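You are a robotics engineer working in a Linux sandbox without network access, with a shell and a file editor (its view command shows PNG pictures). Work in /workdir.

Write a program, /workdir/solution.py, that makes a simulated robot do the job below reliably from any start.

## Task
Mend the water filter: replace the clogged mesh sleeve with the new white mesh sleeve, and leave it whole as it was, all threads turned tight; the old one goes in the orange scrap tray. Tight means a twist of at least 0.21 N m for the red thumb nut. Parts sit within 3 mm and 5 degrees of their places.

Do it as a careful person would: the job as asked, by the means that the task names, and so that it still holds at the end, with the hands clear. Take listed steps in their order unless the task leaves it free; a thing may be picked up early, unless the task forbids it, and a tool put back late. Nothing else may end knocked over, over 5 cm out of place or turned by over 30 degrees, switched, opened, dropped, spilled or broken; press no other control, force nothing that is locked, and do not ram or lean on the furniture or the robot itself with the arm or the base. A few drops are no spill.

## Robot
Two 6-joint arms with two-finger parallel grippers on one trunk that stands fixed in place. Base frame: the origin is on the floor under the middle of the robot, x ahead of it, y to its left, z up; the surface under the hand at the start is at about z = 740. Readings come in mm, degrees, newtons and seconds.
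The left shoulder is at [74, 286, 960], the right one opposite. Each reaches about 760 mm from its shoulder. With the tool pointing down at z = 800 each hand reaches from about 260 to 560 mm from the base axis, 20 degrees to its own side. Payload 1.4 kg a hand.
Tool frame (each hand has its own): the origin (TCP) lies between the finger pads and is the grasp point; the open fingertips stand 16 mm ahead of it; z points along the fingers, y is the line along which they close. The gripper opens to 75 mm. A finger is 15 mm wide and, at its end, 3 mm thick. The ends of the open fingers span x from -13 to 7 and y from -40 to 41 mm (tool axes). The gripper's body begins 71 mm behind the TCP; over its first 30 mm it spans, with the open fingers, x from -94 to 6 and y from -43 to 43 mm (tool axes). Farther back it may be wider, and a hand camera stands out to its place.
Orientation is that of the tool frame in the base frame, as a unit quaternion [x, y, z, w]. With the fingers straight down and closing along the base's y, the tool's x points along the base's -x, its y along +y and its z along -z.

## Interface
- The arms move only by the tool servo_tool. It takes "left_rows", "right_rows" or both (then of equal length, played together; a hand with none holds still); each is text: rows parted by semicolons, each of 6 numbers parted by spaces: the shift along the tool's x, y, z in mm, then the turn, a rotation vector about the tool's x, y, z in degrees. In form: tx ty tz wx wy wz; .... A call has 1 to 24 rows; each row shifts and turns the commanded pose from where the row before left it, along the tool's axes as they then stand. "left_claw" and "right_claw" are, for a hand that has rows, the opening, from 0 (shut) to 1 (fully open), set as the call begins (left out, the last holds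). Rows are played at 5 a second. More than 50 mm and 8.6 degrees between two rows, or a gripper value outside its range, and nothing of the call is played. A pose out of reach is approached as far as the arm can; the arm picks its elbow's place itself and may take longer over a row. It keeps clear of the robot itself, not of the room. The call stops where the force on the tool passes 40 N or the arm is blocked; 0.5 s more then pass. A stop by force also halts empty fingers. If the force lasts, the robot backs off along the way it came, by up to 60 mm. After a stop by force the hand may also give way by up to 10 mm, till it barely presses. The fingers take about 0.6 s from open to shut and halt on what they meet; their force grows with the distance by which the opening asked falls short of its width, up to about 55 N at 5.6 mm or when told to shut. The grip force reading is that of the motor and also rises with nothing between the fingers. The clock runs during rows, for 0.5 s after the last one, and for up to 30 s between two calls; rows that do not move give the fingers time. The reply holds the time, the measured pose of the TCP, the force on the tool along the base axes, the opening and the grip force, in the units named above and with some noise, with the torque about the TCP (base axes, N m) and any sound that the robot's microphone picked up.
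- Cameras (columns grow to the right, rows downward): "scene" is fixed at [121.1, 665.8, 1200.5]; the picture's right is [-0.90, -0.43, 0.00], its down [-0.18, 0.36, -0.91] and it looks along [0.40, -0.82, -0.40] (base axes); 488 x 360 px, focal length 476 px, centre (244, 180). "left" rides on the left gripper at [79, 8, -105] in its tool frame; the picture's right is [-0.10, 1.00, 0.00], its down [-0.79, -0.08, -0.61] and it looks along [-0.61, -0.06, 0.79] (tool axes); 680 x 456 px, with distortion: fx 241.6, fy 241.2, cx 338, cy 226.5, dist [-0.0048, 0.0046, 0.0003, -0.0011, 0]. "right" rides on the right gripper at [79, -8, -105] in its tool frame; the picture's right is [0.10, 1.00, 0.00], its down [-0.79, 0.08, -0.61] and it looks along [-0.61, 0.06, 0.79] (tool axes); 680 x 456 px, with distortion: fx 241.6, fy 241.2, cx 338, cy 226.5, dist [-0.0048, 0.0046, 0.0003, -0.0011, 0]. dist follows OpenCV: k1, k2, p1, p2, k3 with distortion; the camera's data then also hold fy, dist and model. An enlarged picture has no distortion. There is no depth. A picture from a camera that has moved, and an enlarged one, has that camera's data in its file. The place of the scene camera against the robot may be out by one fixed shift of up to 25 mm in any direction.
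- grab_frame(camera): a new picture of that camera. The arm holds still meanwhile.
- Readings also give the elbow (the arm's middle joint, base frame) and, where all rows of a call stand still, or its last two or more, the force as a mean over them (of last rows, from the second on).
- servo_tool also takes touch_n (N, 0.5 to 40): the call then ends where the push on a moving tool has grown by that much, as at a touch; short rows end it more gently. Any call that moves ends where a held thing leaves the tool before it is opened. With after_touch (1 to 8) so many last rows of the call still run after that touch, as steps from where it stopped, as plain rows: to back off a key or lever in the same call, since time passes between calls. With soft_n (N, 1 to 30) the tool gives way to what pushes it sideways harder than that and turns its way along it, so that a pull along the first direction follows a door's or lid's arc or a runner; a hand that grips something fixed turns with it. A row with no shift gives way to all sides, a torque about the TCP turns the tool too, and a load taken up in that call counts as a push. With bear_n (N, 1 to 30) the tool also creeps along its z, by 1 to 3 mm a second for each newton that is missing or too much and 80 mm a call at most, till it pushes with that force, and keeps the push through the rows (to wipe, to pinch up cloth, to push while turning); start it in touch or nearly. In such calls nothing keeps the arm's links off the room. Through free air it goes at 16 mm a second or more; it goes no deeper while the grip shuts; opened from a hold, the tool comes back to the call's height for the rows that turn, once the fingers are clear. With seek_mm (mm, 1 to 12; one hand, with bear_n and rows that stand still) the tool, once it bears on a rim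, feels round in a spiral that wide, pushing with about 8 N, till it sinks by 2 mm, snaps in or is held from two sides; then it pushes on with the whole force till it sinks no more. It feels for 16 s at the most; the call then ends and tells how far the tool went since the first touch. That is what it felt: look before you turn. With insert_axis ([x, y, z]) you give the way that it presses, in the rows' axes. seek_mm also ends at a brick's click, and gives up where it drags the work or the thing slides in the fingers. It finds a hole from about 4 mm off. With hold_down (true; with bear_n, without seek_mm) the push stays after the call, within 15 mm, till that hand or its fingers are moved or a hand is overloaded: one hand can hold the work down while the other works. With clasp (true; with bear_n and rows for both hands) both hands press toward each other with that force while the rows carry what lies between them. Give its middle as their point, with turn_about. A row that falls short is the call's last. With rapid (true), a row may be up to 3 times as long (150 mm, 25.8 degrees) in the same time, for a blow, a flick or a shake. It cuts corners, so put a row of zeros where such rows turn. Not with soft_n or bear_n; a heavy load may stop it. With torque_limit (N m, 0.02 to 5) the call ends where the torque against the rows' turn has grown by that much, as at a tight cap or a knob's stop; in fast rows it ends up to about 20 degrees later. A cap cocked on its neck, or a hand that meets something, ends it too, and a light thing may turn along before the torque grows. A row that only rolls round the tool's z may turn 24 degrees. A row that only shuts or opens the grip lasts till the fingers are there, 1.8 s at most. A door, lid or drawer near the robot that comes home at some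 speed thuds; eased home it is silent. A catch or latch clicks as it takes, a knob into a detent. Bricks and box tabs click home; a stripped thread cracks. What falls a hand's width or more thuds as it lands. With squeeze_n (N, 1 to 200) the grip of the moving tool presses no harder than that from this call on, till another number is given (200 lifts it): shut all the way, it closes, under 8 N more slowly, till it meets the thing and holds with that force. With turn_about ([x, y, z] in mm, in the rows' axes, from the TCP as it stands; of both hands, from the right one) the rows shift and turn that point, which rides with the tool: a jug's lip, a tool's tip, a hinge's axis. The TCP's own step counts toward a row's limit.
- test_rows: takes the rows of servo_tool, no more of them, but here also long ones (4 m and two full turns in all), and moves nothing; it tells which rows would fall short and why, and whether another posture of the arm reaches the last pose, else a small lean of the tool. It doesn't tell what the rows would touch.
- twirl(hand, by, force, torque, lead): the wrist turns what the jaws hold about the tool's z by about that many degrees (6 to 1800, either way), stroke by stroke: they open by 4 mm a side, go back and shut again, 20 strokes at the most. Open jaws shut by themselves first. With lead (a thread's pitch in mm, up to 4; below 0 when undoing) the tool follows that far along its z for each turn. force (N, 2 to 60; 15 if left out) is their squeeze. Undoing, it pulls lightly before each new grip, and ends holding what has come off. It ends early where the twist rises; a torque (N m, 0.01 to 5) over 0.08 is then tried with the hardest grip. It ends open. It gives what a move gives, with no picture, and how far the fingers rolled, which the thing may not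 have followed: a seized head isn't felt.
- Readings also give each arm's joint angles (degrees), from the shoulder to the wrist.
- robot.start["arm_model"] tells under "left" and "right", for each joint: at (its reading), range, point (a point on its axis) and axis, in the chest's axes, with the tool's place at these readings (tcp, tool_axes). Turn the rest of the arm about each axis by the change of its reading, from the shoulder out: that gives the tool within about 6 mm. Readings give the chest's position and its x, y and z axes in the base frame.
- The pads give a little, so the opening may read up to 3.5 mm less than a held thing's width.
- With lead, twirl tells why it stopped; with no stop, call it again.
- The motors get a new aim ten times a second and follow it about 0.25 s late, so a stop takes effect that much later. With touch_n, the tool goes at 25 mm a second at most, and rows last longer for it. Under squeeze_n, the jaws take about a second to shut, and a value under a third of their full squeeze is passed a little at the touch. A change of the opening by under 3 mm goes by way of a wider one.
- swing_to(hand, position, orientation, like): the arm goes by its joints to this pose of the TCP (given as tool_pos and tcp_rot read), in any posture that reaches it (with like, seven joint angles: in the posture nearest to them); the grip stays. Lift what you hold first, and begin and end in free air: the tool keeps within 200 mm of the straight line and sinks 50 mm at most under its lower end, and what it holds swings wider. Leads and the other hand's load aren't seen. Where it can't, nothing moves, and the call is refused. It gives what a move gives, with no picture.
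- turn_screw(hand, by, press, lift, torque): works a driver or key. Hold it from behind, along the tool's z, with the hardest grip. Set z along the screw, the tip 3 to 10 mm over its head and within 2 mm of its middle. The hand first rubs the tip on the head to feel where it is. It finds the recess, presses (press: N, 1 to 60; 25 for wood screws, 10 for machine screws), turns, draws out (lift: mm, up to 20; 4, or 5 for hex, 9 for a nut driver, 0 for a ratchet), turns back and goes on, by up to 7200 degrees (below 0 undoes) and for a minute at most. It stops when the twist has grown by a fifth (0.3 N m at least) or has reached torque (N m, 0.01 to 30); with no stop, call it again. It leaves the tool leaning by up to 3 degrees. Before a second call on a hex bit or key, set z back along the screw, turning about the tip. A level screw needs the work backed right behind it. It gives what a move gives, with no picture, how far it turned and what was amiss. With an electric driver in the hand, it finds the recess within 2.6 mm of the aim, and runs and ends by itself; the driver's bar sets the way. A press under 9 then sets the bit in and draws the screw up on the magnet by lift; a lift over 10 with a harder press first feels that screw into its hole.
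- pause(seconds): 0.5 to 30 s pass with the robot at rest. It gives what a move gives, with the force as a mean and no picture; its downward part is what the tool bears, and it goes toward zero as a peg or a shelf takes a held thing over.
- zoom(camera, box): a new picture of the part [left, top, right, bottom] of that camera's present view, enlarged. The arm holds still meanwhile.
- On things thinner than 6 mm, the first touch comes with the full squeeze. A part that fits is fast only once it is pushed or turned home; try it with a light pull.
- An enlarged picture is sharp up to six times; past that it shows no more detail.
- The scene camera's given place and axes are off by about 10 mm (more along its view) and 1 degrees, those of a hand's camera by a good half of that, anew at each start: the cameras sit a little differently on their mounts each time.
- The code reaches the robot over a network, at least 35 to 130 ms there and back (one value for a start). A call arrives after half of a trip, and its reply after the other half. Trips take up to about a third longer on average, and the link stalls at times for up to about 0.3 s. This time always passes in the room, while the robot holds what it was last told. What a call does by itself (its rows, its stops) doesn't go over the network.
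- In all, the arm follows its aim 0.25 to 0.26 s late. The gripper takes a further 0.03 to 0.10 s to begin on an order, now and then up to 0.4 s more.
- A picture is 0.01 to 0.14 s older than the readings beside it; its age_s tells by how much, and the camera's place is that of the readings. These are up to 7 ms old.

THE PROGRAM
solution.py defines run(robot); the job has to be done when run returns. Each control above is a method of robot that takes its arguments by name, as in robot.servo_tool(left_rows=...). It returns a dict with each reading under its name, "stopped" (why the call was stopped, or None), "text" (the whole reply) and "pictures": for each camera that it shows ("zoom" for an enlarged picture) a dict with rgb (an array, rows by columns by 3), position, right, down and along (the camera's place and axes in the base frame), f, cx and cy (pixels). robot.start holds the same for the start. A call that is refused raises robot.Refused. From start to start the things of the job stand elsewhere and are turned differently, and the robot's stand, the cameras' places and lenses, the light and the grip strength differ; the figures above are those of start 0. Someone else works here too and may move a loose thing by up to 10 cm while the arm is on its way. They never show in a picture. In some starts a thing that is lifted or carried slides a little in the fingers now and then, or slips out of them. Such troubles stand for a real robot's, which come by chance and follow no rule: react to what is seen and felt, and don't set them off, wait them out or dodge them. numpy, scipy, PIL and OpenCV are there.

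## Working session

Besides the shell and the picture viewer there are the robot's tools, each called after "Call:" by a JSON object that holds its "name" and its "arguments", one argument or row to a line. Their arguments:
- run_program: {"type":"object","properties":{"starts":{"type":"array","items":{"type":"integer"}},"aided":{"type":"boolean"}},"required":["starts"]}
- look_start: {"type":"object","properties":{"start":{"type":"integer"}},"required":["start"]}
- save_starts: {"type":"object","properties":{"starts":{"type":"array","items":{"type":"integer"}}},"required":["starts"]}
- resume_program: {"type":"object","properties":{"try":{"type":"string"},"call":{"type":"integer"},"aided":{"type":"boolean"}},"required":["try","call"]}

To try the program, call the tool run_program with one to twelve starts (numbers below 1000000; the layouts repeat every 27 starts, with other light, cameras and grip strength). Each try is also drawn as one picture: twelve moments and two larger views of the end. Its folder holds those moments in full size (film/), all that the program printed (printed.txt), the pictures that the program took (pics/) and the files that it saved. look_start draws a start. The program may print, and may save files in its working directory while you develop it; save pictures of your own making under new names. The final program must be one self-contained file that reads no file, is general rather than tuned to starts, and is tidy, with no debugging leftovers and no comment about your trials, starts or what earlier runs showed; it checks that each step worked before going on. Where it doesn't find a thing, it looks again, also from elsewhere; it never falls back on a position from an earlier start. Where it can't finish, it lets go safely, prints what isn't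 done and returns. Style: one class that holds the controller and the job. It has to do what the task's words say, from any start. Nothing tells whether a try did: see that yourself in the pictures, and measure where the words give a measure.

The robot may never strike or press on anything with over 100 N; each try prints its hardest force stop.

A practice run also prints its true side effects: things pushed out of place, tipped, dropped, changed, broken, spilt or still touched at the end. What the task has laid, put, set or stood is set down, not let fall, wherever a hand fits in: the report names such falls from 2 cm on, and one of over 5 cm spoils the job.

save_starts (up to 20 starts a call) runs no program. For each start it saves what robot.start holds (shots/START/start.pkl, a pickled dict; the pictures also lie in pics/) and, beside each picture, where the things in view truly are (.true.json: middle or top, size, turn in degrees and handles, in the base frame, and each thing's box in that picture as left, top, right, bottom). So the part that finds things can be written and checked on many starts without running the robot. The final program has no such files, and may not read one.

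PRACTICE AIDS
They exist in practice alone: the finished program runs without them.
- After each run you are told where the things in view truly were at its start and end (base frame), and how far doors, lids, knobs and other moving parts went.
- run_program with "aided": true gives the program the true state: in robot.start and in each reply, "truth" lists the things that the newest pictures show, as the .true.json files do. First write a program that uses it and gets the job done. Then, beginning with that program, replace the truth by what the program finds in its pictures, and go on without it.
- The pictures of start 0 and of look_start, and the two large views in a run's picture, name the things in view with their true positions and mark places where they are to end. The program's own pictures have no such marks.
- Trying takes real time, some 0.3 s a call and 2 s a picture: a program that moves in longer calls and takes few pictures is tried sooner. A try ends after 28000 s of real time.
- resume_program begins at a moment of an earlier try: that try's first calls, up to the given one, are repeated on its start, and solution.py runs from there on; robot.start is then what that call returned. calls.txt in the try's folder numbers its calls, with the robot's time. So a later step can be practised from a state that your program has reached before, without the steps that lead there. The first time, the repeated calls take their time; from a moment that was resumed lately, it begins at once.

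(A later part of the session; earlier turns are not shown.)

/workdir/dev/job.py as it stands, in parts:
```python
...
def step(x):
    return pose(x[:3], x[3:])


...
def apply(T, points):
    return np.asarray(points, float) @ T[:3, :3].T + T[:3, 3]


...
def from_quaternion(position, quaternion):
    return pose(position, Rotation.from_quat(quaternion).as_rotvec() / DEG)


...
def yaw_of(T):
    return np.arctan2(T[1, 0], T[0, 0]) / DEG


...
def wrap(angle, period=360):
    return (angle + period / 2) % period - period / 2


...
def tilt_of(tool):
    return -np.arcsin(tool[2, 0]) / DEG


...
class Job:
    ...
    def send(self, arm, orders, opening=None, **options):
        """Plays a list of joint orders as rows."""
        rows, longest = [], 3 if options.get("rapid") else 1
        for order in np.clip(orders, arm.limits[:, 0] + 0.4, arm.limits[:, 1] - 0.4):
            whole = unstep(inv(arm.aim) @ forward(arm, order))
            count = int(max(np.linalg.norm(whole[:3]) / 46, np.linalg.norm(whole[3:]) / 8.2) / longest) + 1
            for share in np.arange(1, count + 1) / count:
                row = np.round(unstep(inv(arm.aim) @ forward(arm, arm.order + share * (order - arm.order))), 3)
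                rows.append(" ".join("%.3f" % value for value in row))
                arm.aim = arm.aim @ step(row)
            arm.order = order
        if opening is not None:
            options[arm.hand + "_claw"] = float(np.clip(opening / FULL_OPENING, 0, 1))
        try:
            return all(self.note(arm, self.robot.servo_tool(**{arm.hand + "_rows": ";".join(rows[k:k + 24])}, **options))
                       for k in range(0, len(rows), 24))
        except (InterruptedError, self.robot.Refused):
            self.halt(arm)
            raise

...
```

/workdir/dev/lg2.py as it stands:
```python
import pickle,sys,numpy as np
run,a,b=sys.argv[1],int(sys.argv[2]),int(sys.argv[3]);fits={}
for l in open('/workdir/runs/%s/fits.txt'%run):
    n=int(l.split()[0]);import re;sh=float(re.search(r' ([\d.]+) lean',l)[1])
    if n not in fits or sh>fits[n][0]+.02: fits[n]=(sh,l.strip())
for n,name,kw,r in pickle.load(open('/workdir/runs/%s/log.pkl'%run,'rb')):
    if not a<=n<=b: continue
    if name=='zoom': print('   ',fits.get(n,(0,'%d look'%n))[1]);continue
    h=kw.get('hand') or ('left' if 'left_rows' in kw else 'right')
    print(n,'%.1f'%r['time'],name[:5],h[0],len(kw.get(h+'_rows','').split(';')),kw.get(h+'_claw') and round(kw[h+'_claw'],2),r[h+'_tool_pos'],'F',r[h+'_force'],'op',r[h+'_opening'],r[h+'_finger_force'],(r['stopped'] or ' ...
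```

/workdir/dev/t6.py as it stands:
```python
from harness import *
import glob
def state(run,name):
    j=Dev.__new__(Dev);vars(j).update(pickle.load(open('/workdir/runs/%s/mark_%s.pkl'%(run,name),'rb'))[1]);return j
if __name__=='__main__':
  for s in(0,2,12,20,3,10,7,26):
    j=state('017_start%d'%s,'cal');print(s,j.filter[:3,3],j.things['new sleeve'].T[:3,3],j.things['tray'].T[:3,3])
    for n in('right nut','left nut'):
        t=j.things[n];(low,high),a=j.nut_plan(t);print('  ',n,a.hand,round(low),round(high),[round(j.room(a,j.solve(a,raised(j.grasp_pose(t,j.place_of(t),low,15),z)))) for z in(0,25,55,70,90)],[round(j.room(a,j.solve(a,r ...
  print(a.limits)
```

```bash
cd /workdir/dev && cat > t16.py <<'E'
from t6 import *
for run,n0,h in(('021_start125',77,'right'),('021_start103',150,'left')):
    L={n:(kw,r) for n,name,kw,r in pickle.load(open('/workdir/runs/%s/log.pkl'%run,'rb'))}
    P=lambda n:from_quaternion(L[n][1][h+'_tool_pos'],L[n][1][h+'_tcp_rot'])
    for n in range(n0-12,n0+1):
        kw,r=L[n];T=P(n);print(n,T[:3,3],'yaw %.0f tilt %.0f'%(wrap(yaw_of(T)+180),tilt_of(T)),'grip pt',apply(T,(0,0,9)),r[h+'_opening'],r[h+'_moment'],r[h+'_joint angles'])
    print(L[n0][1]['text'][:700])
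    T=P(n0-1)
    for row in L[n0][0][h+'_rows'].split(';'):
        T=T@step(np.array(row.split(),float));print('   ',apply(T,(0,0,9)),round(wrap(yaw_of(T)+180)))
    T=P(n0);print('offset in tool',T[:3,:3].T@(apply(P(n0-4),(0,0,9))-T[:3,3]))
E
python3 t16.py
```

```text
65 [439.7  -8.9 836.7] yaw 150 tilt 16 grip pt [437.63  -7.54 828.05] 28.2 [0.23, -0.24, -0.07] [37.0, 54.1, 0.0, 57.0, 74.4, 75.0, -113.9]
66 [441.5  -9.1 835.6] yaw 150 tilt 16 grip pt [439.47  -7.71 826.94] 28.0 [0.01, 0.03, -0.05] [36.8, 54.2, 0.0, 57.0, 73.9, 75.0, -114.0]
67 [440.   -5.1 836.3] yaw -75 tilt 14 grip pt [440.71  -7.13 827.56] 37.3 [0.02, -0.04, 0.03] [37.6, 53.7, 0.0, 57.9, 72.8, 103.1, 113.2]
68 [440.6  -5.3 836.8] yaw -75 tilt 14 grip pt [441.34  -7.33 828.06] 37.3 [-0.02, 0.0, 0.01] [37.6, 53.6, 0.0, 57.9, 72.8, 103.1, 113.2]
69 [440.7  -8.9 837.4] yaw 150 tilt 16 grip pt [438.66  -7.5  828.75] 28.7 [-0.5, 0.52, -0.07] [36.9, 54.1, 0.0, 57.0, 74.1, 74.9, -113.3]
70 [439.8  -8.3 838.7] yaw 150 tilt 16 grip pt [437.75  -6.94 830.04] 28.7 [0.15, -0.04, -0.02] [37.0, 54.2, 0.0, 56.4, 74.9, 75.0, -113.6]
71 [441.3  -8.5 837.4] yaw 150 tilt 16 grip pt [439.3   -7.08 828.74] 28.7 [-0.65, 0.62, -0.04] [36.9, 53.9, 0.0, 57.4, 73.7, 75.0, -113.7]
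72 [439.9  -5.8 836.7] yaw -75 tilt 14 grip pt [440.61  -7.83 827.96] 37.9 [0.01, -0.05, 0.02] [37.6, 53.4, 0.0, 58.3, 72.6, 103.2, 113.0]
73 [440.3  -9.  837.1] yaw 150 tilt 15 grip pt [438.34  -7.68 828.41] 27.9 [0.0, -0.03, 0.0] [37.2, 53.7, 0.0, 57.6, 73.6, 75.7, -113.4]
74 [439.7  -9.5 841.6] yaw 150 tilt 15 grip pt [437.67  -8.24 832.92] 27.9 [0.01, -0.05, 0.02] [37.1, 54.1, 0.0, 55.9, 75.6, 75.6, -113.7]
75 [440.9  -9.3 836.4] yaw 150 tilt 15 grip pt [438.94  -7.99 827.71] 27.9 [-0.04, -0.04, -0.01] [37.1, 53.9, 0.0, 57.5, 73.8, 75.6, -113.9]
76 [439.4  -5.5 837. ] yaw -75 tilt 14 grip pt [440.11  -7.51 828.26] 36.8 [-0.03, -0.04, 0.05] [37.6, 53.4, 0.0, 58.2, 72.8, 103.0, 113.3]
77 [460.9   4.4 843.9] yaw 35 tilt 22 grip pt [463.63   6.48 835.58] 0.1 [0.04, -0.03, 0.01] [37.0, 45.4, 0.0, 72.8, 39.3, 89.9, 1.6]
time: 172.0
left_tool_pos: [248.2, 390.0, 991.8]
left_tcp_rot: [0.001, 0.991, 0.005, 0.136]
left_force: [0.2, 0.4, -1.1]
left_moment: [0.06, 0.01, 0.02]
left_opening: 74.7
left_finger_force: 0.0
left_joint angles: [-25.4, -18.6, 0.0, 116.6, 67.5, 83.9, -24.7]
left_elbow: [1.3, 272.2, 1211.7]
right_tool_pos: [460.9, 4.4, 843.9]
right_tcp_rot: [-0.299, 0.934, 0.065, 0.183]
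right_force: [0.1, 0.0, 0.1]
right_moment: [0.04, -0.03, 0.01]
right_opening: 0.1
right_finger_force: 44.5
right_joint angles: [37.0, 45.4, 0.0, 72.8, 39.3, 89.9, 1.6]
right_elbow: [225.3, -174.6, 1143.1]
right joints allow a turn about the tool's z of: [120.0, -120.0]
chest position: [0.1, 0.0, 959.9]
chest axes: [[1.0, 0.0
    [440.11  -7.51 828.26] -75
    [442.73  -5.19 837.98] -65
    [442.56  -5.06 838.08] -51
    [440.8   -3.02 838.19] -35
    [441.18  -3.86 838.34] -16
    [441.97  -5.38 838.48] 4
    [441.64  -5.52 838.58] 27
    [440.47  -6.44 838.75] 49
    [438.68  -8.   828.94] 71
    [438.58  -8.32 828.99] 92
    [438.58  -8.63 829.03] 111
    [438.65  -8.88 829.05] 127
    [440.32 -11.16 829.  ] 140
    [440.16 -10.94 829.01] 151
offset in tool [29.37  3.14  4.69]
138 [492.5 132.8 833.8] yaw 89 tilt 15 grip pt [492.34 135.2  825.13] 28.1 [-0.14, -0.46, -0.06] [21.2, 52.0, 0.0, 61.7, 72.9, 104.0, 111.0]
139 [493.2 132.  832.3] yaw 89 tilt 15 grip pt [493.11 134.39 823.62] 28.1 [0.04, 0.03, -0.01] [21.3, 51.8, 0.0, 62.3, 72.2, 104.1, 111.1]
140 [490.  136.1 833.6] yaw -130 tilt 16 grip pt [488.09 134.46 824.96] 36.7 [-0.06, -0.04, 0.03] [20.7, 52.6, 0.0, 60.7, 74.6, 75.7, -111.0]
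141 [490.5 136.3 833.7] yaw -130 tilt 16 grip pt [488.62 134.63 825.06] 36.7 [-0.02, -0.01, 0.07] [20.6, 52.5, 0.0, 60.8, 74.5, 75.7, -111.0]
142 [492.9 132.8 834.2] yaw 88 tilt 15 grip pt [492.83 135.17 825.52] 28.5 [0.09, -0.12, -0.06] [21.1, 51.5, 0.0, 62.5, 72.0, 104.0, 110.2]
143 [492.8 133.2 835. ] yaw 89 tilt 15 grip pt [492.67 135.6  826.33] 28.5 [-0.38, -0.56, -0.06] [21.2, 51.9, 0.0, 61.6, 73.1, 104.1, 110.8]
144 [493.6 132.3 833.7] yaw 89 tilt 15 grip pt [493.5  134.7  825.03] 28.5 [-0.06, -0.37, -0.01] [21.2, 52.0, 0.0, 61.6, 72.7, 104.1, 110.8]
145 [489.8 137.1 832.4] yaw -130 tilt 16 grip pt [487.91 135.41 823.76] 37.7 [-0.02, -0.06, 0.01] [20.6, 52.2, 0.0, 61.7, 73.8, 75.6, -111.2]
146 [492.1 129.5 832.8] yaw 83 tilt 14 grip pt [492.11 131.71 824.08] 28.4 [-0.13, 0.08, -0.9] [21.1, 51.6, 0.0, 62.5, 71.0, 103.2, 105.1]
147 [488.5 128.4 837.9] yaw 87 tilt 14 grip pt [488.23 130.65 829.19] 28.5 [-0.06, -0.01, -0.02] [21.4, 52.0, 0.0, 60.8, 74.2, 102.8, 109.4]
148 [489.1 127.3 832.7] yaw 88 tilt 14 grip pt [488.89 129.51 823.98] 28.4 [0.02, -0.04, -0.02] [21.5, 51.7, 0.0, 62.5, 72.4, 102.7, 110.5]
149 [489.9 136.4 834. ] yaw -130 tilt 16 grip pt [487.95 134.75 825.37] 37.8 [-0.06, -0.02, 0.04] [20.7, 52.7, 0.0, 60.3, 75.1, 75.6, -111.2]
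150 [452.7 138.2 833.6] yaw 3 tilt 6 grip pt [453.56 138.44 824.64] 0.2 [0.05, 0.07, 0.01] [21.3, 44.2, 0.0, 76.2, 55.1, 93.4, 24.1]
time: 318.7
left_tool_pos: [452.7, 138.2, 833.6]
left_tcp_rot: [-0.026, 0.998, 0.012, 0.048]
left_force: [1.9, -0.9, -0.2]
left_moment: [0.05, 0.07, 0.01]
left_opening: 0.2
left_finger_force: 41.8
left_joint angles: [21.3, 44.2, 0.0, 76.2, 55.1, 93.4, 24.1]
left_elbow: [249.6, 227.9, 1148.8]
right_tool_pos: [248.5, -394.1, 992.5]
right_tcp_rot: [0.039, 0.991, 0.002, 0.129]
right_force: [-0.1, 0.0, -0.7]
right_moment: [0.02, 0.0, 0.01]
right_opening: 45.1
right_finger_force: 0.0
right_joint angles: [-27.1, -16.8, 0.0, 115.2, 68.2, 83.6, -21.8]
right_elbow: [11.3, -273.1, 1213.5]
left joints allow a turn about the tool's z of: [150.0, -90.0]
chest position: [0.3, 0.1, 960.1]
chest axes: [[1.0,
    [487.95 134.75 825.37] -130
    [490.99 133.25 834.33] -120
    [490.72 132.7  834.28] -107
    [491.47 134.43 834.1 ] -91
    [491.26 132.73 834.02] -72
    [491.07 130.3  833.98] -52
    [491.66 129.3  833.98] -31
    [492.59 128.93 834.04] -9
    [491.71 129.59 829.34] 12
    [491.22 130.41 825.1 ] 32
    [491.74 130.99 825.32] 50
    [492.02 131.66 825.55] 66
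    [492.05 132.1  825.74] 79
    [491.17 130.34 825.88] 89
offset in tool [-37.93  -8.77  13.06]
```

```bash
cd /workdir/dev && cat > t17.py <<'E'
from t6 import *
import re
for f in sorted(glob.glob('/workdir/runs/%s*/log.pkl'%sys.argv[1])):
    L=pickle.load(open(f,'rb'));out=[];prev=None
    for i,(n,name,kw,r) in enumerate(L[:200]):
        if name!='servo_tool' or i<1: continue
        h='left' if 'left_rows' in kw else 'right';p=L[i-1]
        if p[2].get('rapid') and p[2].get(h+'_claw')==0 and not kw.get('rapid') and h+'_claw' not in kw and h+'_rows' in p[2]:
            m=p[3][h+'_moment'];out.append('%s#%d %.1f(b%.1f t%.1f)'%('| ' if prev is None or n-prev>8 else '',n,r[h+'_tool_pos'][2]-p[3][h+'_tool_pos'][2],np.hypot(m[0],m[1]),m[2]));prev=n
    print(f.split('/')[-2][9:],re.sub(r'#\d+ ','',' '.join(out)))
E
python3 t17.py 018; python3 t17.py 021
```

```text
11 | 0.8(b0.4 t-0.1) 0.8(b0.1 t-0.1) 0.8(b0.1 t-0.1) 10.6(b0.1 t-0.0) | 1.5(b0.2 t-0.1) 1.7(b0.1 t-0.0) 1.8(b0.1 t-0.1) 9.2(b0.0 t-0.0)
13 | 1.5(b0.1 t-0.1) 1.3(b0.5 t-0.1) 1.6(b0.1 t-0.1) 11.8(b0.1 t-0.0) | 1.5(b0.4 t-0.1) 1.3(b0.1 t-0.0) 1.2(b0.3 t-0.1) 9.6(b0.1 t-0.0)
27 | 1.9(b0.1 t-0.1) 1.6(b0.8 t-0.1) 1.3(b0.1 t-0.1) 9.4(b0.1 t-0.0) | 0.9(b0.0 t-0.1) 1.1(b0.2 t-0.0) 0.7(b0.6 t-0.1) 10.8(b0.0 t-0.1)
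29 | 1.3(b0.1 t-0.1) 1.3(b0.1 t-0.1) 1.4(b0.5 t-0.1) 7.8(b0.1 t-0.0) | 0.5(b0.5 t-0.1) 0.4(b0.8 t-0.1) 0.5(b0.7 t-0.1) 1.3(b0.1 t-0.1) 8.6(b0.1 t0.0)
30 | 0.9(b0.2 t-0.1) 0.8(b0.1 t-0.0) 7.7(b0.1 t-0.0) | 0.8(b0.1 t-0.1) 0.5(b0.4 t-0.1) 0.9(b0.2 t-0.1) 11.6(b0.1 t-0.1)
37 | 1.3(b0.6 t-0.1) 1.5(b0.3 t-0.1) 1.3(b0.1 t-0.0) 12.9(b0.0 t-0.0) | 1.0(b0.1 t-0.1) 1.2(b0.1 t-0.0) 1.3(b0.2 t-0.0) 9.4(b0.1 t-0.0)
39 | -0.1(b0.2 t-0.1) 1.5(b0.5 t-0.1) 1.1(b0.2 t-0.1) 1.2(b0.2 t-0.1) 7.6(b0.1 t-0.0) | 1.0(b0.8 t-0.0) 1.3(b0.0 t-0.1) 1.1(b0.1 t-0.1) 10.6(b0.0 t-0.0)
4 | 0.9(b0.3 t-0.1) 0.7(b0.2 t-0.1) 1.2(b0.1 t-0.1) 5.6(b0.0 t-0.0) | 2.1(b0.0 t-0.1) 1.6(b0.1 t-0.1) 2.1(b0.1 t-0.1) 10.0(b0.1 t-0.1)
47 | 0.8(b0.5 t-0.1) 0.7(b0.0 t-0.1) 0.3(b0.6 t-0.0) 0.6(b0.1 t-0.1) 9.4(b0.1 t-0.1) | 1.4(b0.7 t-0.1) 1.6(b0.3 t-0.1) 1.9(b0.5 t-0.1) 7.6(b0.1 t-0.1)
6 | 1.0(b0.1 t-0.1) 0.8(b0.1 t-0.1) 1.2(b0.5 t-0.1) 12.9(b0.2 t-0.6) | 1.2(b0.4 t-0.0) 1.1(b0.2 t-0.1) 10.1(b0.0 t-0.0)
8 | 2.0(b0.1 t-0.1) 1.7(b0.1 t-0.1) 1.7(b0.3 t-0.1) 12.2(b0.0 t-0.1) | 1.0(b0.3 t-0.1) 0.4(b0.0 t-0.1) 1.1(b0.0 t-0.1) 11.0(b0.0 t-0.0)
9 | 1.8(b0.4 t-0.0) 1.6(b0.4 t-0.0) 1.2(b0.3 t-0.1) 8.7(b0.0 t-0.1) | 2.0(b0.0 t-0.1) 2.2(b0.1 t-0.1) 1.7(b0.1 t-0.1) 10.4(b0.0 t-0.0)
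103 | 0.7(b0.8 t0.0) 0.8(b0.3 t-0.1) 1.0(b0.4 t-0.1) 0.5(b0.1 t-0.1) 8.9(b0.1 t-0.0) | 0.6(b0.5 t-0.0) 1.6(b0.4 t-0.1) 0.8(b0.1 t-0.1) 5.1(b0.2 t-0.9) | 7.6(b0.0 t-0.0)
104 | 0.9(b0.1 t-0.1) 1.3(b0.1 t-0.1) 0.9(b0.4 t-0.1) 8.5(b0.0 t-0.0) | 1.4(b0.4 t-0.1) 1.8(b0.1 t-0.1) 2.2(b0.7 t-0.0) 9.7(b0.1 t-0.0)
105 | 2.0(b0.1 t-0.1) 2.1(b0.5 t-0.1) 1.9(b0.3 t-0.1) 9.6(b0.0 t-0.0) | 1.7(b0.6 t-0.0) 1.7(b0.1 t-0.1) 10.2(b0.1 t-0.0)
106 | 0.9(b0.7 t-0.1) 0.9(b0.4 t-0.1) 1.0(b0.2 t-0.1) 8.9(b0.0 t-0.0) | 1.2(b0.5 t-0.1) 1.4(b0.2 t-0.0) 1.1(b0.5 t-0.0) 12.8(b0.0 t-0.0)
109 | 1.3(b0.1 t-0.0) 0.8(b0.0 t-0.0) 10.0(b0.1 t-0.1) | 1.8(b0.4 t-0.0) 1.7(b0.2 t-0.1) 2.0(b0.7 t-0.0) 9.9(b0.1 t-0.0)
113 | 1.4(b0.3 t-0.0) 1.8(b0.1 t-0.0) 1.7(b0.1 t-0.1) 10.8(b0.1 t-0.0) | 1.4(b0.1 t-0.1) 1.1(b0.3 t0.0) 10.7(b0.1 t-0.0)
122 | 0.9(b0.1 t-0.0) 0.7(b0.6 t-0.1) 1.0(b0.5 t-0.1) 9.8(b0.1 t-0.0) | 1.1(b0.1 t-0.1) 1.1(b0.0 t-0.1) 0.8(b0.2 t-0.0) 12.0(b0.0 t-0.0)
123 | 1.6(b0.1 t-0.0) 1.5(b0.3 t-0.0) 1.6(b0.2 t-0.1) 9.1(b0.1 t-0.0) | 1.5(b0.5 t-0.1) 0.5(b0.8 t-0.0) 0.2(b0.2 t-0.1) 9.9(b0.1 t0.0)
124 | 0.8(b0.3 t-0.1) 1.6(b0.4 t-0.1) 1.6(b0.3 t-0.1) 12.4(b0.1 t-0.0) | 0.5(b0.6 t-0.1) 0.9(b0.0 t-0.1) 0.8(b0.4 t-0.1) 10.5(b0.0 t-0.0)
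125 | 1.0(b0.5 t-0.1) 0.8(b0.6 t-0.0) 1.3(b0.7 t-0.1) 4.5(b0.0 t0.0) | 11.2(b0.1 t-0.0) | 1.5(b0.4 t-0.1) 1.3(b0.1 t-0.1) 1.5(b0.7 t-0.0) 10.7(b0.0 t-0.1)
126 | 1.4(b0.4 t-0.1) 1.6(b0.4 t-0.1) 1.1(b0.1 t-0.1) 9.9(b0.1 t-0.0) | 1.6(b0.5 t-0.1) 1.1(b0.0 t-0.1) 9.9(b0.1 t-0.0)
127 | 1.5(b0.4 t-0.1) 1.6(b0.6 t-0.1) 10.6(b0.1 t-0.0) | 1.4(b0.6 t-0.0) 1.3(b0.1 t-0.0) 1.1(b0.0 t-0.1) 8.5(b0.1 t-0.1)
```

```bash
cd /workdir/dev && cat > t18.py <<'E'
from t6 import *
run,a,b=sys.argv[1],int(sys.argv[2]),int(sys.argv[3])
for n,name,kw,r in pickle.load(open('/workdir/runs/%s/log.pkl'%run,'rb')):
    if a<=n<=b and name!='zoom':
        h=kw.get('hand') or ('left' if 'left_rows' in kw else 'right');T=from_quaternion(r[h+'_tool_pos'],r[h+'_tcp_rot'])
        if len(kw.get(h+'_rows','').split(';'))>1: print(n,len(kw.get(h+'_rows','').split(';')),kw.get(h+'_claw') and round(kw[h+'_claw'],1),apply(T,(0,0,9)).round(1),'yaw %.0f tilt %.0f'%(wrap(yaw_of(T)+180),tilt_of(T)),r[h+'_opening'],r[h+'_moment'],r[h+'_force'],(r['stopped'] or '')[8:20])
E
python3 t18.py 021_start106 545 582; echo; python3 t18.py 021_start123 396 420; python3 lg2.py 021_start106 450 490 | cut -c1-100
```

```text
545 14 0.0 [440.8 -11.3 821.5] yaw -72 tilt 15 28.1 [-0.3, 0.3, 0.04] [-2.7, -3.0, -1.2] 
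546 14 0.5 [441.1  -8.5 821.2] yaw 148 tilt 15 37.4 [0.04, -0.06, -0.04] [-3.2, -1.6, -0.4] 
547 14 0.0 [440.7 -11.2 819.9] yaw -72 tilt 15 28.8 [0.19, -0.04, 0.04] [-3.8, -5.0, 0.2] 
548 14 0.5 [439.6  -8.6 820.7] yaw 147 tilt 15 37.6 [0.01, 0.0, -0.08] [-2.8, -1.2, -0.6] 
550 3 0.0 [439.8  -8.9 820.6] yaw 148 tilt 15 28.8 [0.03, -0.04, 0.01] [-1.0, 0.0, 2.3] 
551 24 0.0 [439.8  -8.4 820.6] yaw 136 tilt 15 28.8 [-0.5, 0.61, 0.02] [-0.9, -0.3, -2.3] in row 5 (ri
552 9 0.5 [444.6  -8.  825.1] yaw 7 tilt 15 37.7 [-0.02, 0.02, 0.03] [2.1, 1.7, 0.3] 
554 3 0.0 [444.   -8.  824.5] yaw 6 tilt 15 28.6 [0.02, 0.02, 0.01] [-0.4, -1.6, 1.1] 
561 11 0.5 [441.1  -9.  820. ] yaw 148 tilt 15 37.9 [0.06, -0.03, -0.01] [-4.8, -2.3, -0.2] 
562 3 0.0 [440.8  -9.6 819.9] yaw 147 tilt 15 28.4 [-0.02, -0.04, -0.05] [0.1, -0.1, 1.9] 
563 24 0.0 [440.9  -9.1 819.9] yaw 134 tilt 15 27.9 [-0.54, 0.51, -0.05] [-0.8, -0.1, -1.4] in row 5 (ri
564 9 0.5 [443.9  -8.4 824.4] yaw 7 tilt 15 37.2 [0.0, 0.07, 0.03] [1.4, 1.1, 0.1] 
566 3 0.0 [442.7  -8.3 823. ] yaw 6 tilt 15 28.9 [0.17, -0.06, 0.03] [-2.8, -2.0, 0.0] 
573 11 0.5 [441.   -9.4 821.1] yaw 147 tilt 15 37.6 [0.03, 0.0, 0.01] [-1.0, -0.4, -0.1] 
574 3 0.0 [440.   -8.9 821. ] yaw 148 tilt 15 28.3 [0.2, -0.06, -0.03] [-3.1, -2.1, -0.2] 
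575 24 0.0 [440.6  -9.4 821.1] yaw 136 tilt 15 28.2 [-0.78, 0.64, -0.01] [-0.5, 0.3, -2.0] in row 5 (ri
576 9 0.5 [444.6  -8.4 825.8] yaw 7 tilt 15 37.3 [0.01, 0.03, 0.02] [-1.2, -0.2, 1.4] 
578 3 0.0 [444.2  -8.1 825.7] yaw 6 tilt 15 28.0 [0.15, 0.0, 0.05] [-0.5, -0.9, 2.1] 

396 13 0.0 [490.8 -19.8 822.3] yaw -70 tilt 13 28.5 [-0.02, -0.01, 0.04] [-4.5, -3.1, -0.2] 
397 13 0.5 [486.8 -19.8 823.5] yaw 130 tilt 16 37.6 [0.03, 0.01, -0.06] [-3.1, -1.3, 0.8] 
399 13 0.0 [490.6 -18.8 822.5] yaw -70 tilt 14 28.2 [-0.28, 0.66, 0.08] [0.7, -0.6, -0.3] 
400 13 0.5 [486.7 -20.4 821.7] yaw 130 tilt 16 37.1 [0.02, -0.02, -0.05] [-5.3, -3.5, -0.5] 
401 3 0.0 [487.2 -19.9 821.9] yaw 130 tilt 16 28.7 [0.23, -0.31, -0.03] [-5.1, -3.4, -0.5] 
402 24 0.0 [487.1 -19.3 822.3] yaw 122 tilt 17 28.7 [-0.39, 0.57, -0.01] [-1.5, -0.7, -1.7] in row 4 (ri
403 8 0.5 [492.4 -16.  827.9] yaw 5 tilt 16 37.4 [-0.07, 0.05, 0.0] [4.3, 2.0, 1.3] 
405 3 0.0 [491.3 -15.7 826.6] yaw 5 tilt 16 28.4 [0.2, 0.02, 0.04] [1.8, -0.1, 2.4] 
412 10 0.5 [485.8 -20.3 820.9] yaw 130 tilt 16 37.5 [0.05, -0.03, -0.05] [-5.0, -3.4, 0.0] 
413 3 0.0 [487.7 -19.8 821. ] yaw 130 tilt 16 28.7 [0.08, -0.11, -0.01] [-2.4, -0.6, 0.1] 
414 24 0.0 [487.  -19.5 821.3] yaw 122 tilt 17 28.7 [-0.36, 0.51, -0.03] [-3.1, -1.7, -1.9] in row 4 (ri
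415 8 0.5 [489.1 -18.5 820. ] yaw 5 tilt 15 37.6 [0.03, -0.02, 0.05] [-2.4, -1.8, 0.2] 
417 3 0.0 [489.3 -16.3 823.3] yaw 5 tilt 15 28.5 [0.21, 0.01, 0.04] [-1.7, -1.0, 0.6] 
450 831.0 servo r 5 None [371.4, -114.3, 845.7] F [-0.2, 0.2, -1.6] op 28.1 59.9 
451 833.6 servo r 10 None [437.2, -13.7, 864.8] F [-2.8, -2.4, 0.3] op 28.1 60.1 
452 834.4 swing r 1 None [436.9, -13.2, 865.0] F [-2.1, -2.9, -1.0] op 28.1 60.1 
    453 right nut* 0.84 lean 0.6 d [-0.4  0.   0.3] at [442.3  -9.9 842.8] yaw -125.7
    454 filter 0.89 lean 0.2 d [-0.3  0.5 -0.8] at [441.6  63.5 739.2] yaw 0.4
455 836.9 servo r 6 None [436.2, -10.0, 848.0] F [0.0, 0.1, 0.5] op 28.1 60.0 
456 839.0 servo r 7 None [435.7, -10.5, 845.6] F [-1.4, -1.2, -0.7] op 28.1 60.0 
457 841.0 servo r 7 None [435.8, -10.2, 846.2] F [0.0, 0.4, 0.4] op 28.1 60.2 
458 843.0 servo r 7 None [437.0, -8.0, 849.5] F [0.3, 0.4, 0.5] op 28.1 60.4 
    459 right nut* 0.94 lean 0.5 d [-2.5 -0.5  2.5] at [443.2  -5.1 826.7] yaw -125.6
    460 filter 0.90 lean 0.1 d [-0.  -0.   0.1] at [441.5  63.7 739.5] yaw 0.4
461 845.6 servo r 7 None [437.8, -7.5, 841.5] F [-0.9, -2.1, 2.3] op 28.1 60.0 
462 846.8 servo r 3 None [437.5, -8.5, 852.0] F [0.2, -0.1, -1.4] op 28.1 60.0 
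    463 right nut* 0.95 lean 0.8 d [-2.3 -0.4  2.5] at [443.1  -5.1 829.3] yaw -125.6
    464 filter 0.91 lean 0.1 d [-0.2  0.2  0.9] at [441.3  64.1 740.5] yaw 0.5
465 849.2 servo r 6 None [435.6, -10.0, 848.0] F [1.4, 1.3, 1.2] op 28.1 60.1 
466 851.2 servo r 7 None [437.9, -11.6, 850.7] F [-1.4, -0.3, -0.1] op 28.1 60.4 
    467 right nut* 0.94 lean 0.1 d [-2.8 -0.5  2.8] at [443.   -6.6 827.7] yaw -125.5
    468 filter 0.91 lean 0.1 d [-0.  -0.1 -1. ] at [441.4  63.9 739.5] yaw 0.4
469 854.0 servo r 8 None [437.4, -11.8, 842.5] F [0.6, -0.2, 0.7] op 28.1 60.2 
470 855.2 servo r 3 None [436.1, -13.4, 849.0] F [0.1, -0.1, -1.5] op 28.1 60.1 
    471 right nut* 0.92 lean 1.1 d [-0.3 -0.   0.2] at [439.8  -8.6 826.8] yaw -125.3
    472 filter 0.91 lean 0.1 d [0.2 0.2 1.1] at [441.7  64.1 740.5] yaw 0.3
473 857.6 servo r 6 None [435.9, -11.0, 849.2] F [1.7, 1.4, 0.2] op 28.1 60.6 
474 859.6 servo r 7 None [434.3, -8.9, 848.5] F [-0.5, -0.4, -0.2] op 28.1 59.5 
475 861.7 servo r 7 None [436.0, -8.7, 849.9] F [0.8, 0.6, 0.3] op 28.1 60.2 
    476 right nut* 0.91 lean 0.5 d [-2.1 -0.4  2.3] at [442.3  -5.2 827. ] yaw -125.7
    477 filter 0.84 lean 0.1 d [ 0.1 -0.8 -1.2] at [441.8  63.2 739.2] yaw 0.4
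478 864.0 servo r 6 None [434.4, -11.3, 847.7] F [1.1, 0.4, 0.1] op 28.1 60.5 
479 866.1 servo r 7 None [434.5, -13.3, 847.7] F [0.2, 0.9, 1.2] op 28.1 60.3 
480 868.1 servo r 7 None [435.8, -12.1, 849.9] F [-0.2, 0.0, 1.9] op 28.1 60.2 
    481 right nut* 0.89 lean 0.6 d [-0.9 -0.1  0.6] at [439.8  -7.2 827.6] yaw -125.5
    482 filter 0.90 lean 0.1 d [-0.5  0.8 -0. ] at [441.2  64.1 739.3] yaw 0.4
483 870.6 servo r 6 None [434.1, -11.5, 846.3] F [-0.3, -0.9, -0.2] op 28.1 59.9 
484 872.6 servo r 7 None [434.2, -8.8, 849.0] F [-0.3, -0.8, 0.6] op 28.1 59.8 
    485 right nut* 0.91 lean 0.6 d [-0.2 -0.1  0.2] at [439.4  -5.8 826.9] yaw -125.6
    486 filter 0.91 lean 0.2 d [ 0.4 -0.8  0. ] at [441.7  63.4 739.4] yaw 0.4
487 875.3 servo r 7 None [434.8, -8.0, 842.5] F [0.4, 0.6, 6.2] op 28.1 60.2 
488 876.5 servo r 3 None [434.4, -8.3, 853.3] F [-1.6, -1.8, -1.4] op 28.1 60.2 
    489 right nut* 0.89 lean 1.2 d [-0.2 -0.   0.1] at [439.4  -5.3 831.2] yaw -125.6
    490 filter 0.89 lean 0.1 d [-0.3  0.2  0.7] at [441.4  63.8 740.3] yaw 0.4
```

```bash
cd /workdir/dev && python3 lg2.py 021_start122 339 349 | cut -c1-100; echo; python3 lg2.py 021_start123 296 305 | cut -c1-100; echo; python3 lg2.py 021_start104 392 401 | cut -c1-100;echo; python3 lg2.py 021_start103 287 292 | cut -c1-100;python3 lg2.py 021_start103 357 362 | cut -c1-100
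python3 - <<'E'
# all changes of grasp between consecutive measurements, by phase
import glob,re,numpy as np,pickle
for f in sorted(glob.glob('/workdir/runs/021*/fits.txt')+glob.glob('/workdir/runs/018*/fits.txt')):
    L={n:(name,kw) for n,name,kw,r in pickle.load(open(f.replace('fits.txt','log.pkl'),'rb'))};seen=set();out=[]
    for l in open(f):
        m=re.match(r'(\d+) (.*?) ([\d.]+) lean ([\d.]+) d \[(.*?)\]',l);n=int(m[1])
        if n in seen or not m[2].endswith('*'): continue
        seen.add(n);d=np.array(m[5].split(),float)
        first=any(k in L and 0.0 in (L[k][1].get('left_claw'),L[k][1].get('right_claw')) for k in range(n-4,n))
        if abs(d[2])>1.6 or float(m[4])>2.5: out.append('%d %s %s dz%.1f lean%s'%(n,m[2],'LIFT' if first else 'carry',d[2],m[4]))
    if out and 'start8/' not in f: print(f.split('/')[-2],out)
E
```

```text
    339 right nut 0.95 lean 0.6 d [-0.6  2.1  2.3] at [253.   89.7 755.9] yaw -155.3
340 624.9 servo l 5 None [254.9, 90.9, 848.6] F [0.6, -1.5, -2.6] op 28.3 58.8 
341 628.7 servo l 16 None [384.8, 82.5, 865.5] F [-2.8, 2.3, -0.8] op 28.3 58.1 
342 629.5 swing l 1 None [384.6, 82.8, 864.6] F [-1.5, 0.9, -0.6] op 28.3 58.2 
    343 right nut 0.95 lean 0.8 d [-3.1  1.  -0.5] at [386.   79.1 839.4] yaw -85.0
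    344 filter 0.86 lean 0.1 d [ 0.4  1.2 -1.1] at [385.4   8.8 739.5] yaw -1.8
345 631.8 servo l 6 None [386.4, 83.6, 850.9] F [-0.8, 0.5, 0.9] op 28.3 58.4 
    346 right nut 0.93 lean 0.4 d [-2.5  0.6  2.7] at [388.2  79.6 825.1] yaw -84.8
    347 filter 0.93 lean 0.3 d [-0.3 -1.   0.7] at [385.1   7.9 740.1] yaw -1.8
348 634.3 servo l 7 None [385.4, 82.2, 851.3] F [0.3, 0.1, 0.7] op 28.3 58.4 
    349 right nut 0.98 lean 0.1 d [-3.1  0.7  3.1] at [386.9  78.2 825.4] yaw -85.1

    296 cover 1.00 lean 0.2 d [ 0.5  0.1 -0. ] at [361.2  30.1 740.8] yaw -1.3
297 553.9 servo r 8 None [352.0, 53.3, 783.3] F [0.7, 1.2, 0.8] op 74.5 0.1 
298 555.4 servo r 4 0.0 [351.7, 53.2, 781.8] F [0.7, 0.7, 3.7] op 58.1 56.8 
299 557.0 servo r 5 None [349.7, 51.9, 794.9] F [-0.3, -0.3, -1.5] op 58.0 57.2 
    300 cover* 1.00 lean 0.3 d [ 0.5  1.1 -9.5] at [359.3  29.1 744.5] yaw -1.1
301 560.2 servo r 7 None [349.3, 51.2, 903.8] F [0.0, -0.5, -2.2] op 58.0 56.8 
302 562.6 servo r 9 None [487.2, -86.7, 914.0] F [-1.7, -0.3, -0.8] op 58.0 57.1 
303 563.3 swing r 1 None [487.2, -86.7, 913.9] F [-1.6, -0.3, -1.4] op 58.0 56.4 
    304 cover* 0.99 lean 0.8 d [ 0.1 -0.  -0.1] at [ 489.5 -109.2  862.9] yaw -1.2
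    305 filter 0.93 lean 0.2 d [-0.1 -0.5 -0.4] at [ 492.  -111.   740.5] yaw -1.1

    392 right nut* 1.00 lean 1.0 d [-1.8 -1.3  2.6] at [ 362.2 -226.4  757.3] yaw -104.9
393 769.5 servo r 5 None [335.5, -195.5, 846.0] F [0.0, 0.9, -1.5] op 28.3 53.7 
394 772.0 servo r 9 None [436.2, -112.3, 864.6] F [-1.9, -2.7, -0.5] op 28.1 52.7 
395 772.8 swing r 1 None [436.2, -112.3, 864.7] F [0.1, -0.7, -1.2] op 28.1 53.0 
    396 right nut* 0.89 lean 1.4 d [-0.6 -0.2 -5. ] at [ 459.2 -141.7  839.9] yaw -137.7
    397 filter 0.92 lean 0.2 d [ 1.  -0.5 -1.7] at [455.4 -70.1 739.3] yaw 3.5
398 775.4 servo r 6 None [435.6, -110.6, 849.8] F [0.4, 1.2, 1.0] op 28.1 52.9 
399 777.4 servo r 7 None [437.0, -112.1, 849.5] F [0.7, -0.2, 1.0] op 28.1 52.6 
    400 right nut* 0.89 lean 0.9 d [ 0.6 -0.1 -0.5] at [ 459.5 -139.3  824.3] yaw -137.0
    401 filter 0.92 lean 0.1 d [ 0.  -0.  -0.4] at [455.3 -69.8 739. ] yaw 3.3

    287 strainer 0.74 lean 0.5 d [ 1.6 -2.9 -3.9] at [314.5 -89.3 741. ] yaw -20.3
288 521.0 servo l 4 None [311.4, -79.6, 790.3] F [-0.1, 0.0, 1.3] op 68.5 0.0 
289 522.6 servo l 4 0.0 [311.1, -78.9, 787.9] F [0.2, 0.5, 1.8] op 43.4 53.5 
290 524.1 servo l 5 None [311.9, -79.9, 804.7] F [0.0, -0.3, -1.3] op 43.4 54.0 
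    291 strainer* 0.92 lean 0.3 d [ 0.1 -0.1  1.5] at [317.2 -92.9 755.8] yaw -20.3
292 526.7 servo l 5 None [312.4, -78.8, 884.7] F [-0.7, 0.4, -0.4] op 43.4 54.0 
    357 right nut 0.91 lean 0.1 d [-0.3  3.   2.7] at [267.  167.4 738.2] yaw -158.9
358 613.6 servo l 5 None [273.3, 177.4, 756.8] F [0.7, 0.7, 1.2] op 53.7 0.0 
359 615.2 servo l 4 0.0 [273.8, 177.2, 756.7] F [1.0, -0.1, 2.3] op 28.6 53.7 
360 616.8 servo l 5 None [278.0, 174.6, 776.6] F [0.5, 0.4, -1.1] op 28.6 53.7 
    361 right nut 0.91 lean 1.2 d [-4.3 -0.4  0.2] at [267.4 164.5 758.4] yaw -159.1
362 619.2 servo l 5 None [277.1, 175.3, 846.4] F [0.1, 0.1, -2.1] op 28.6 54.3 
018_start39 ['401 right nut* carry dz-1.9 lean0.3']
021_start104 ['396 right nut* carry dz-5.0 lean1.4']
021_start113 ['298 cover* LIFT dz3.3 lean0.1', '299 cover* LIFT dz-15.1 lean0.4']
021_start123 ['300 cover* LIFT dz-9.5 lean0.3']
```

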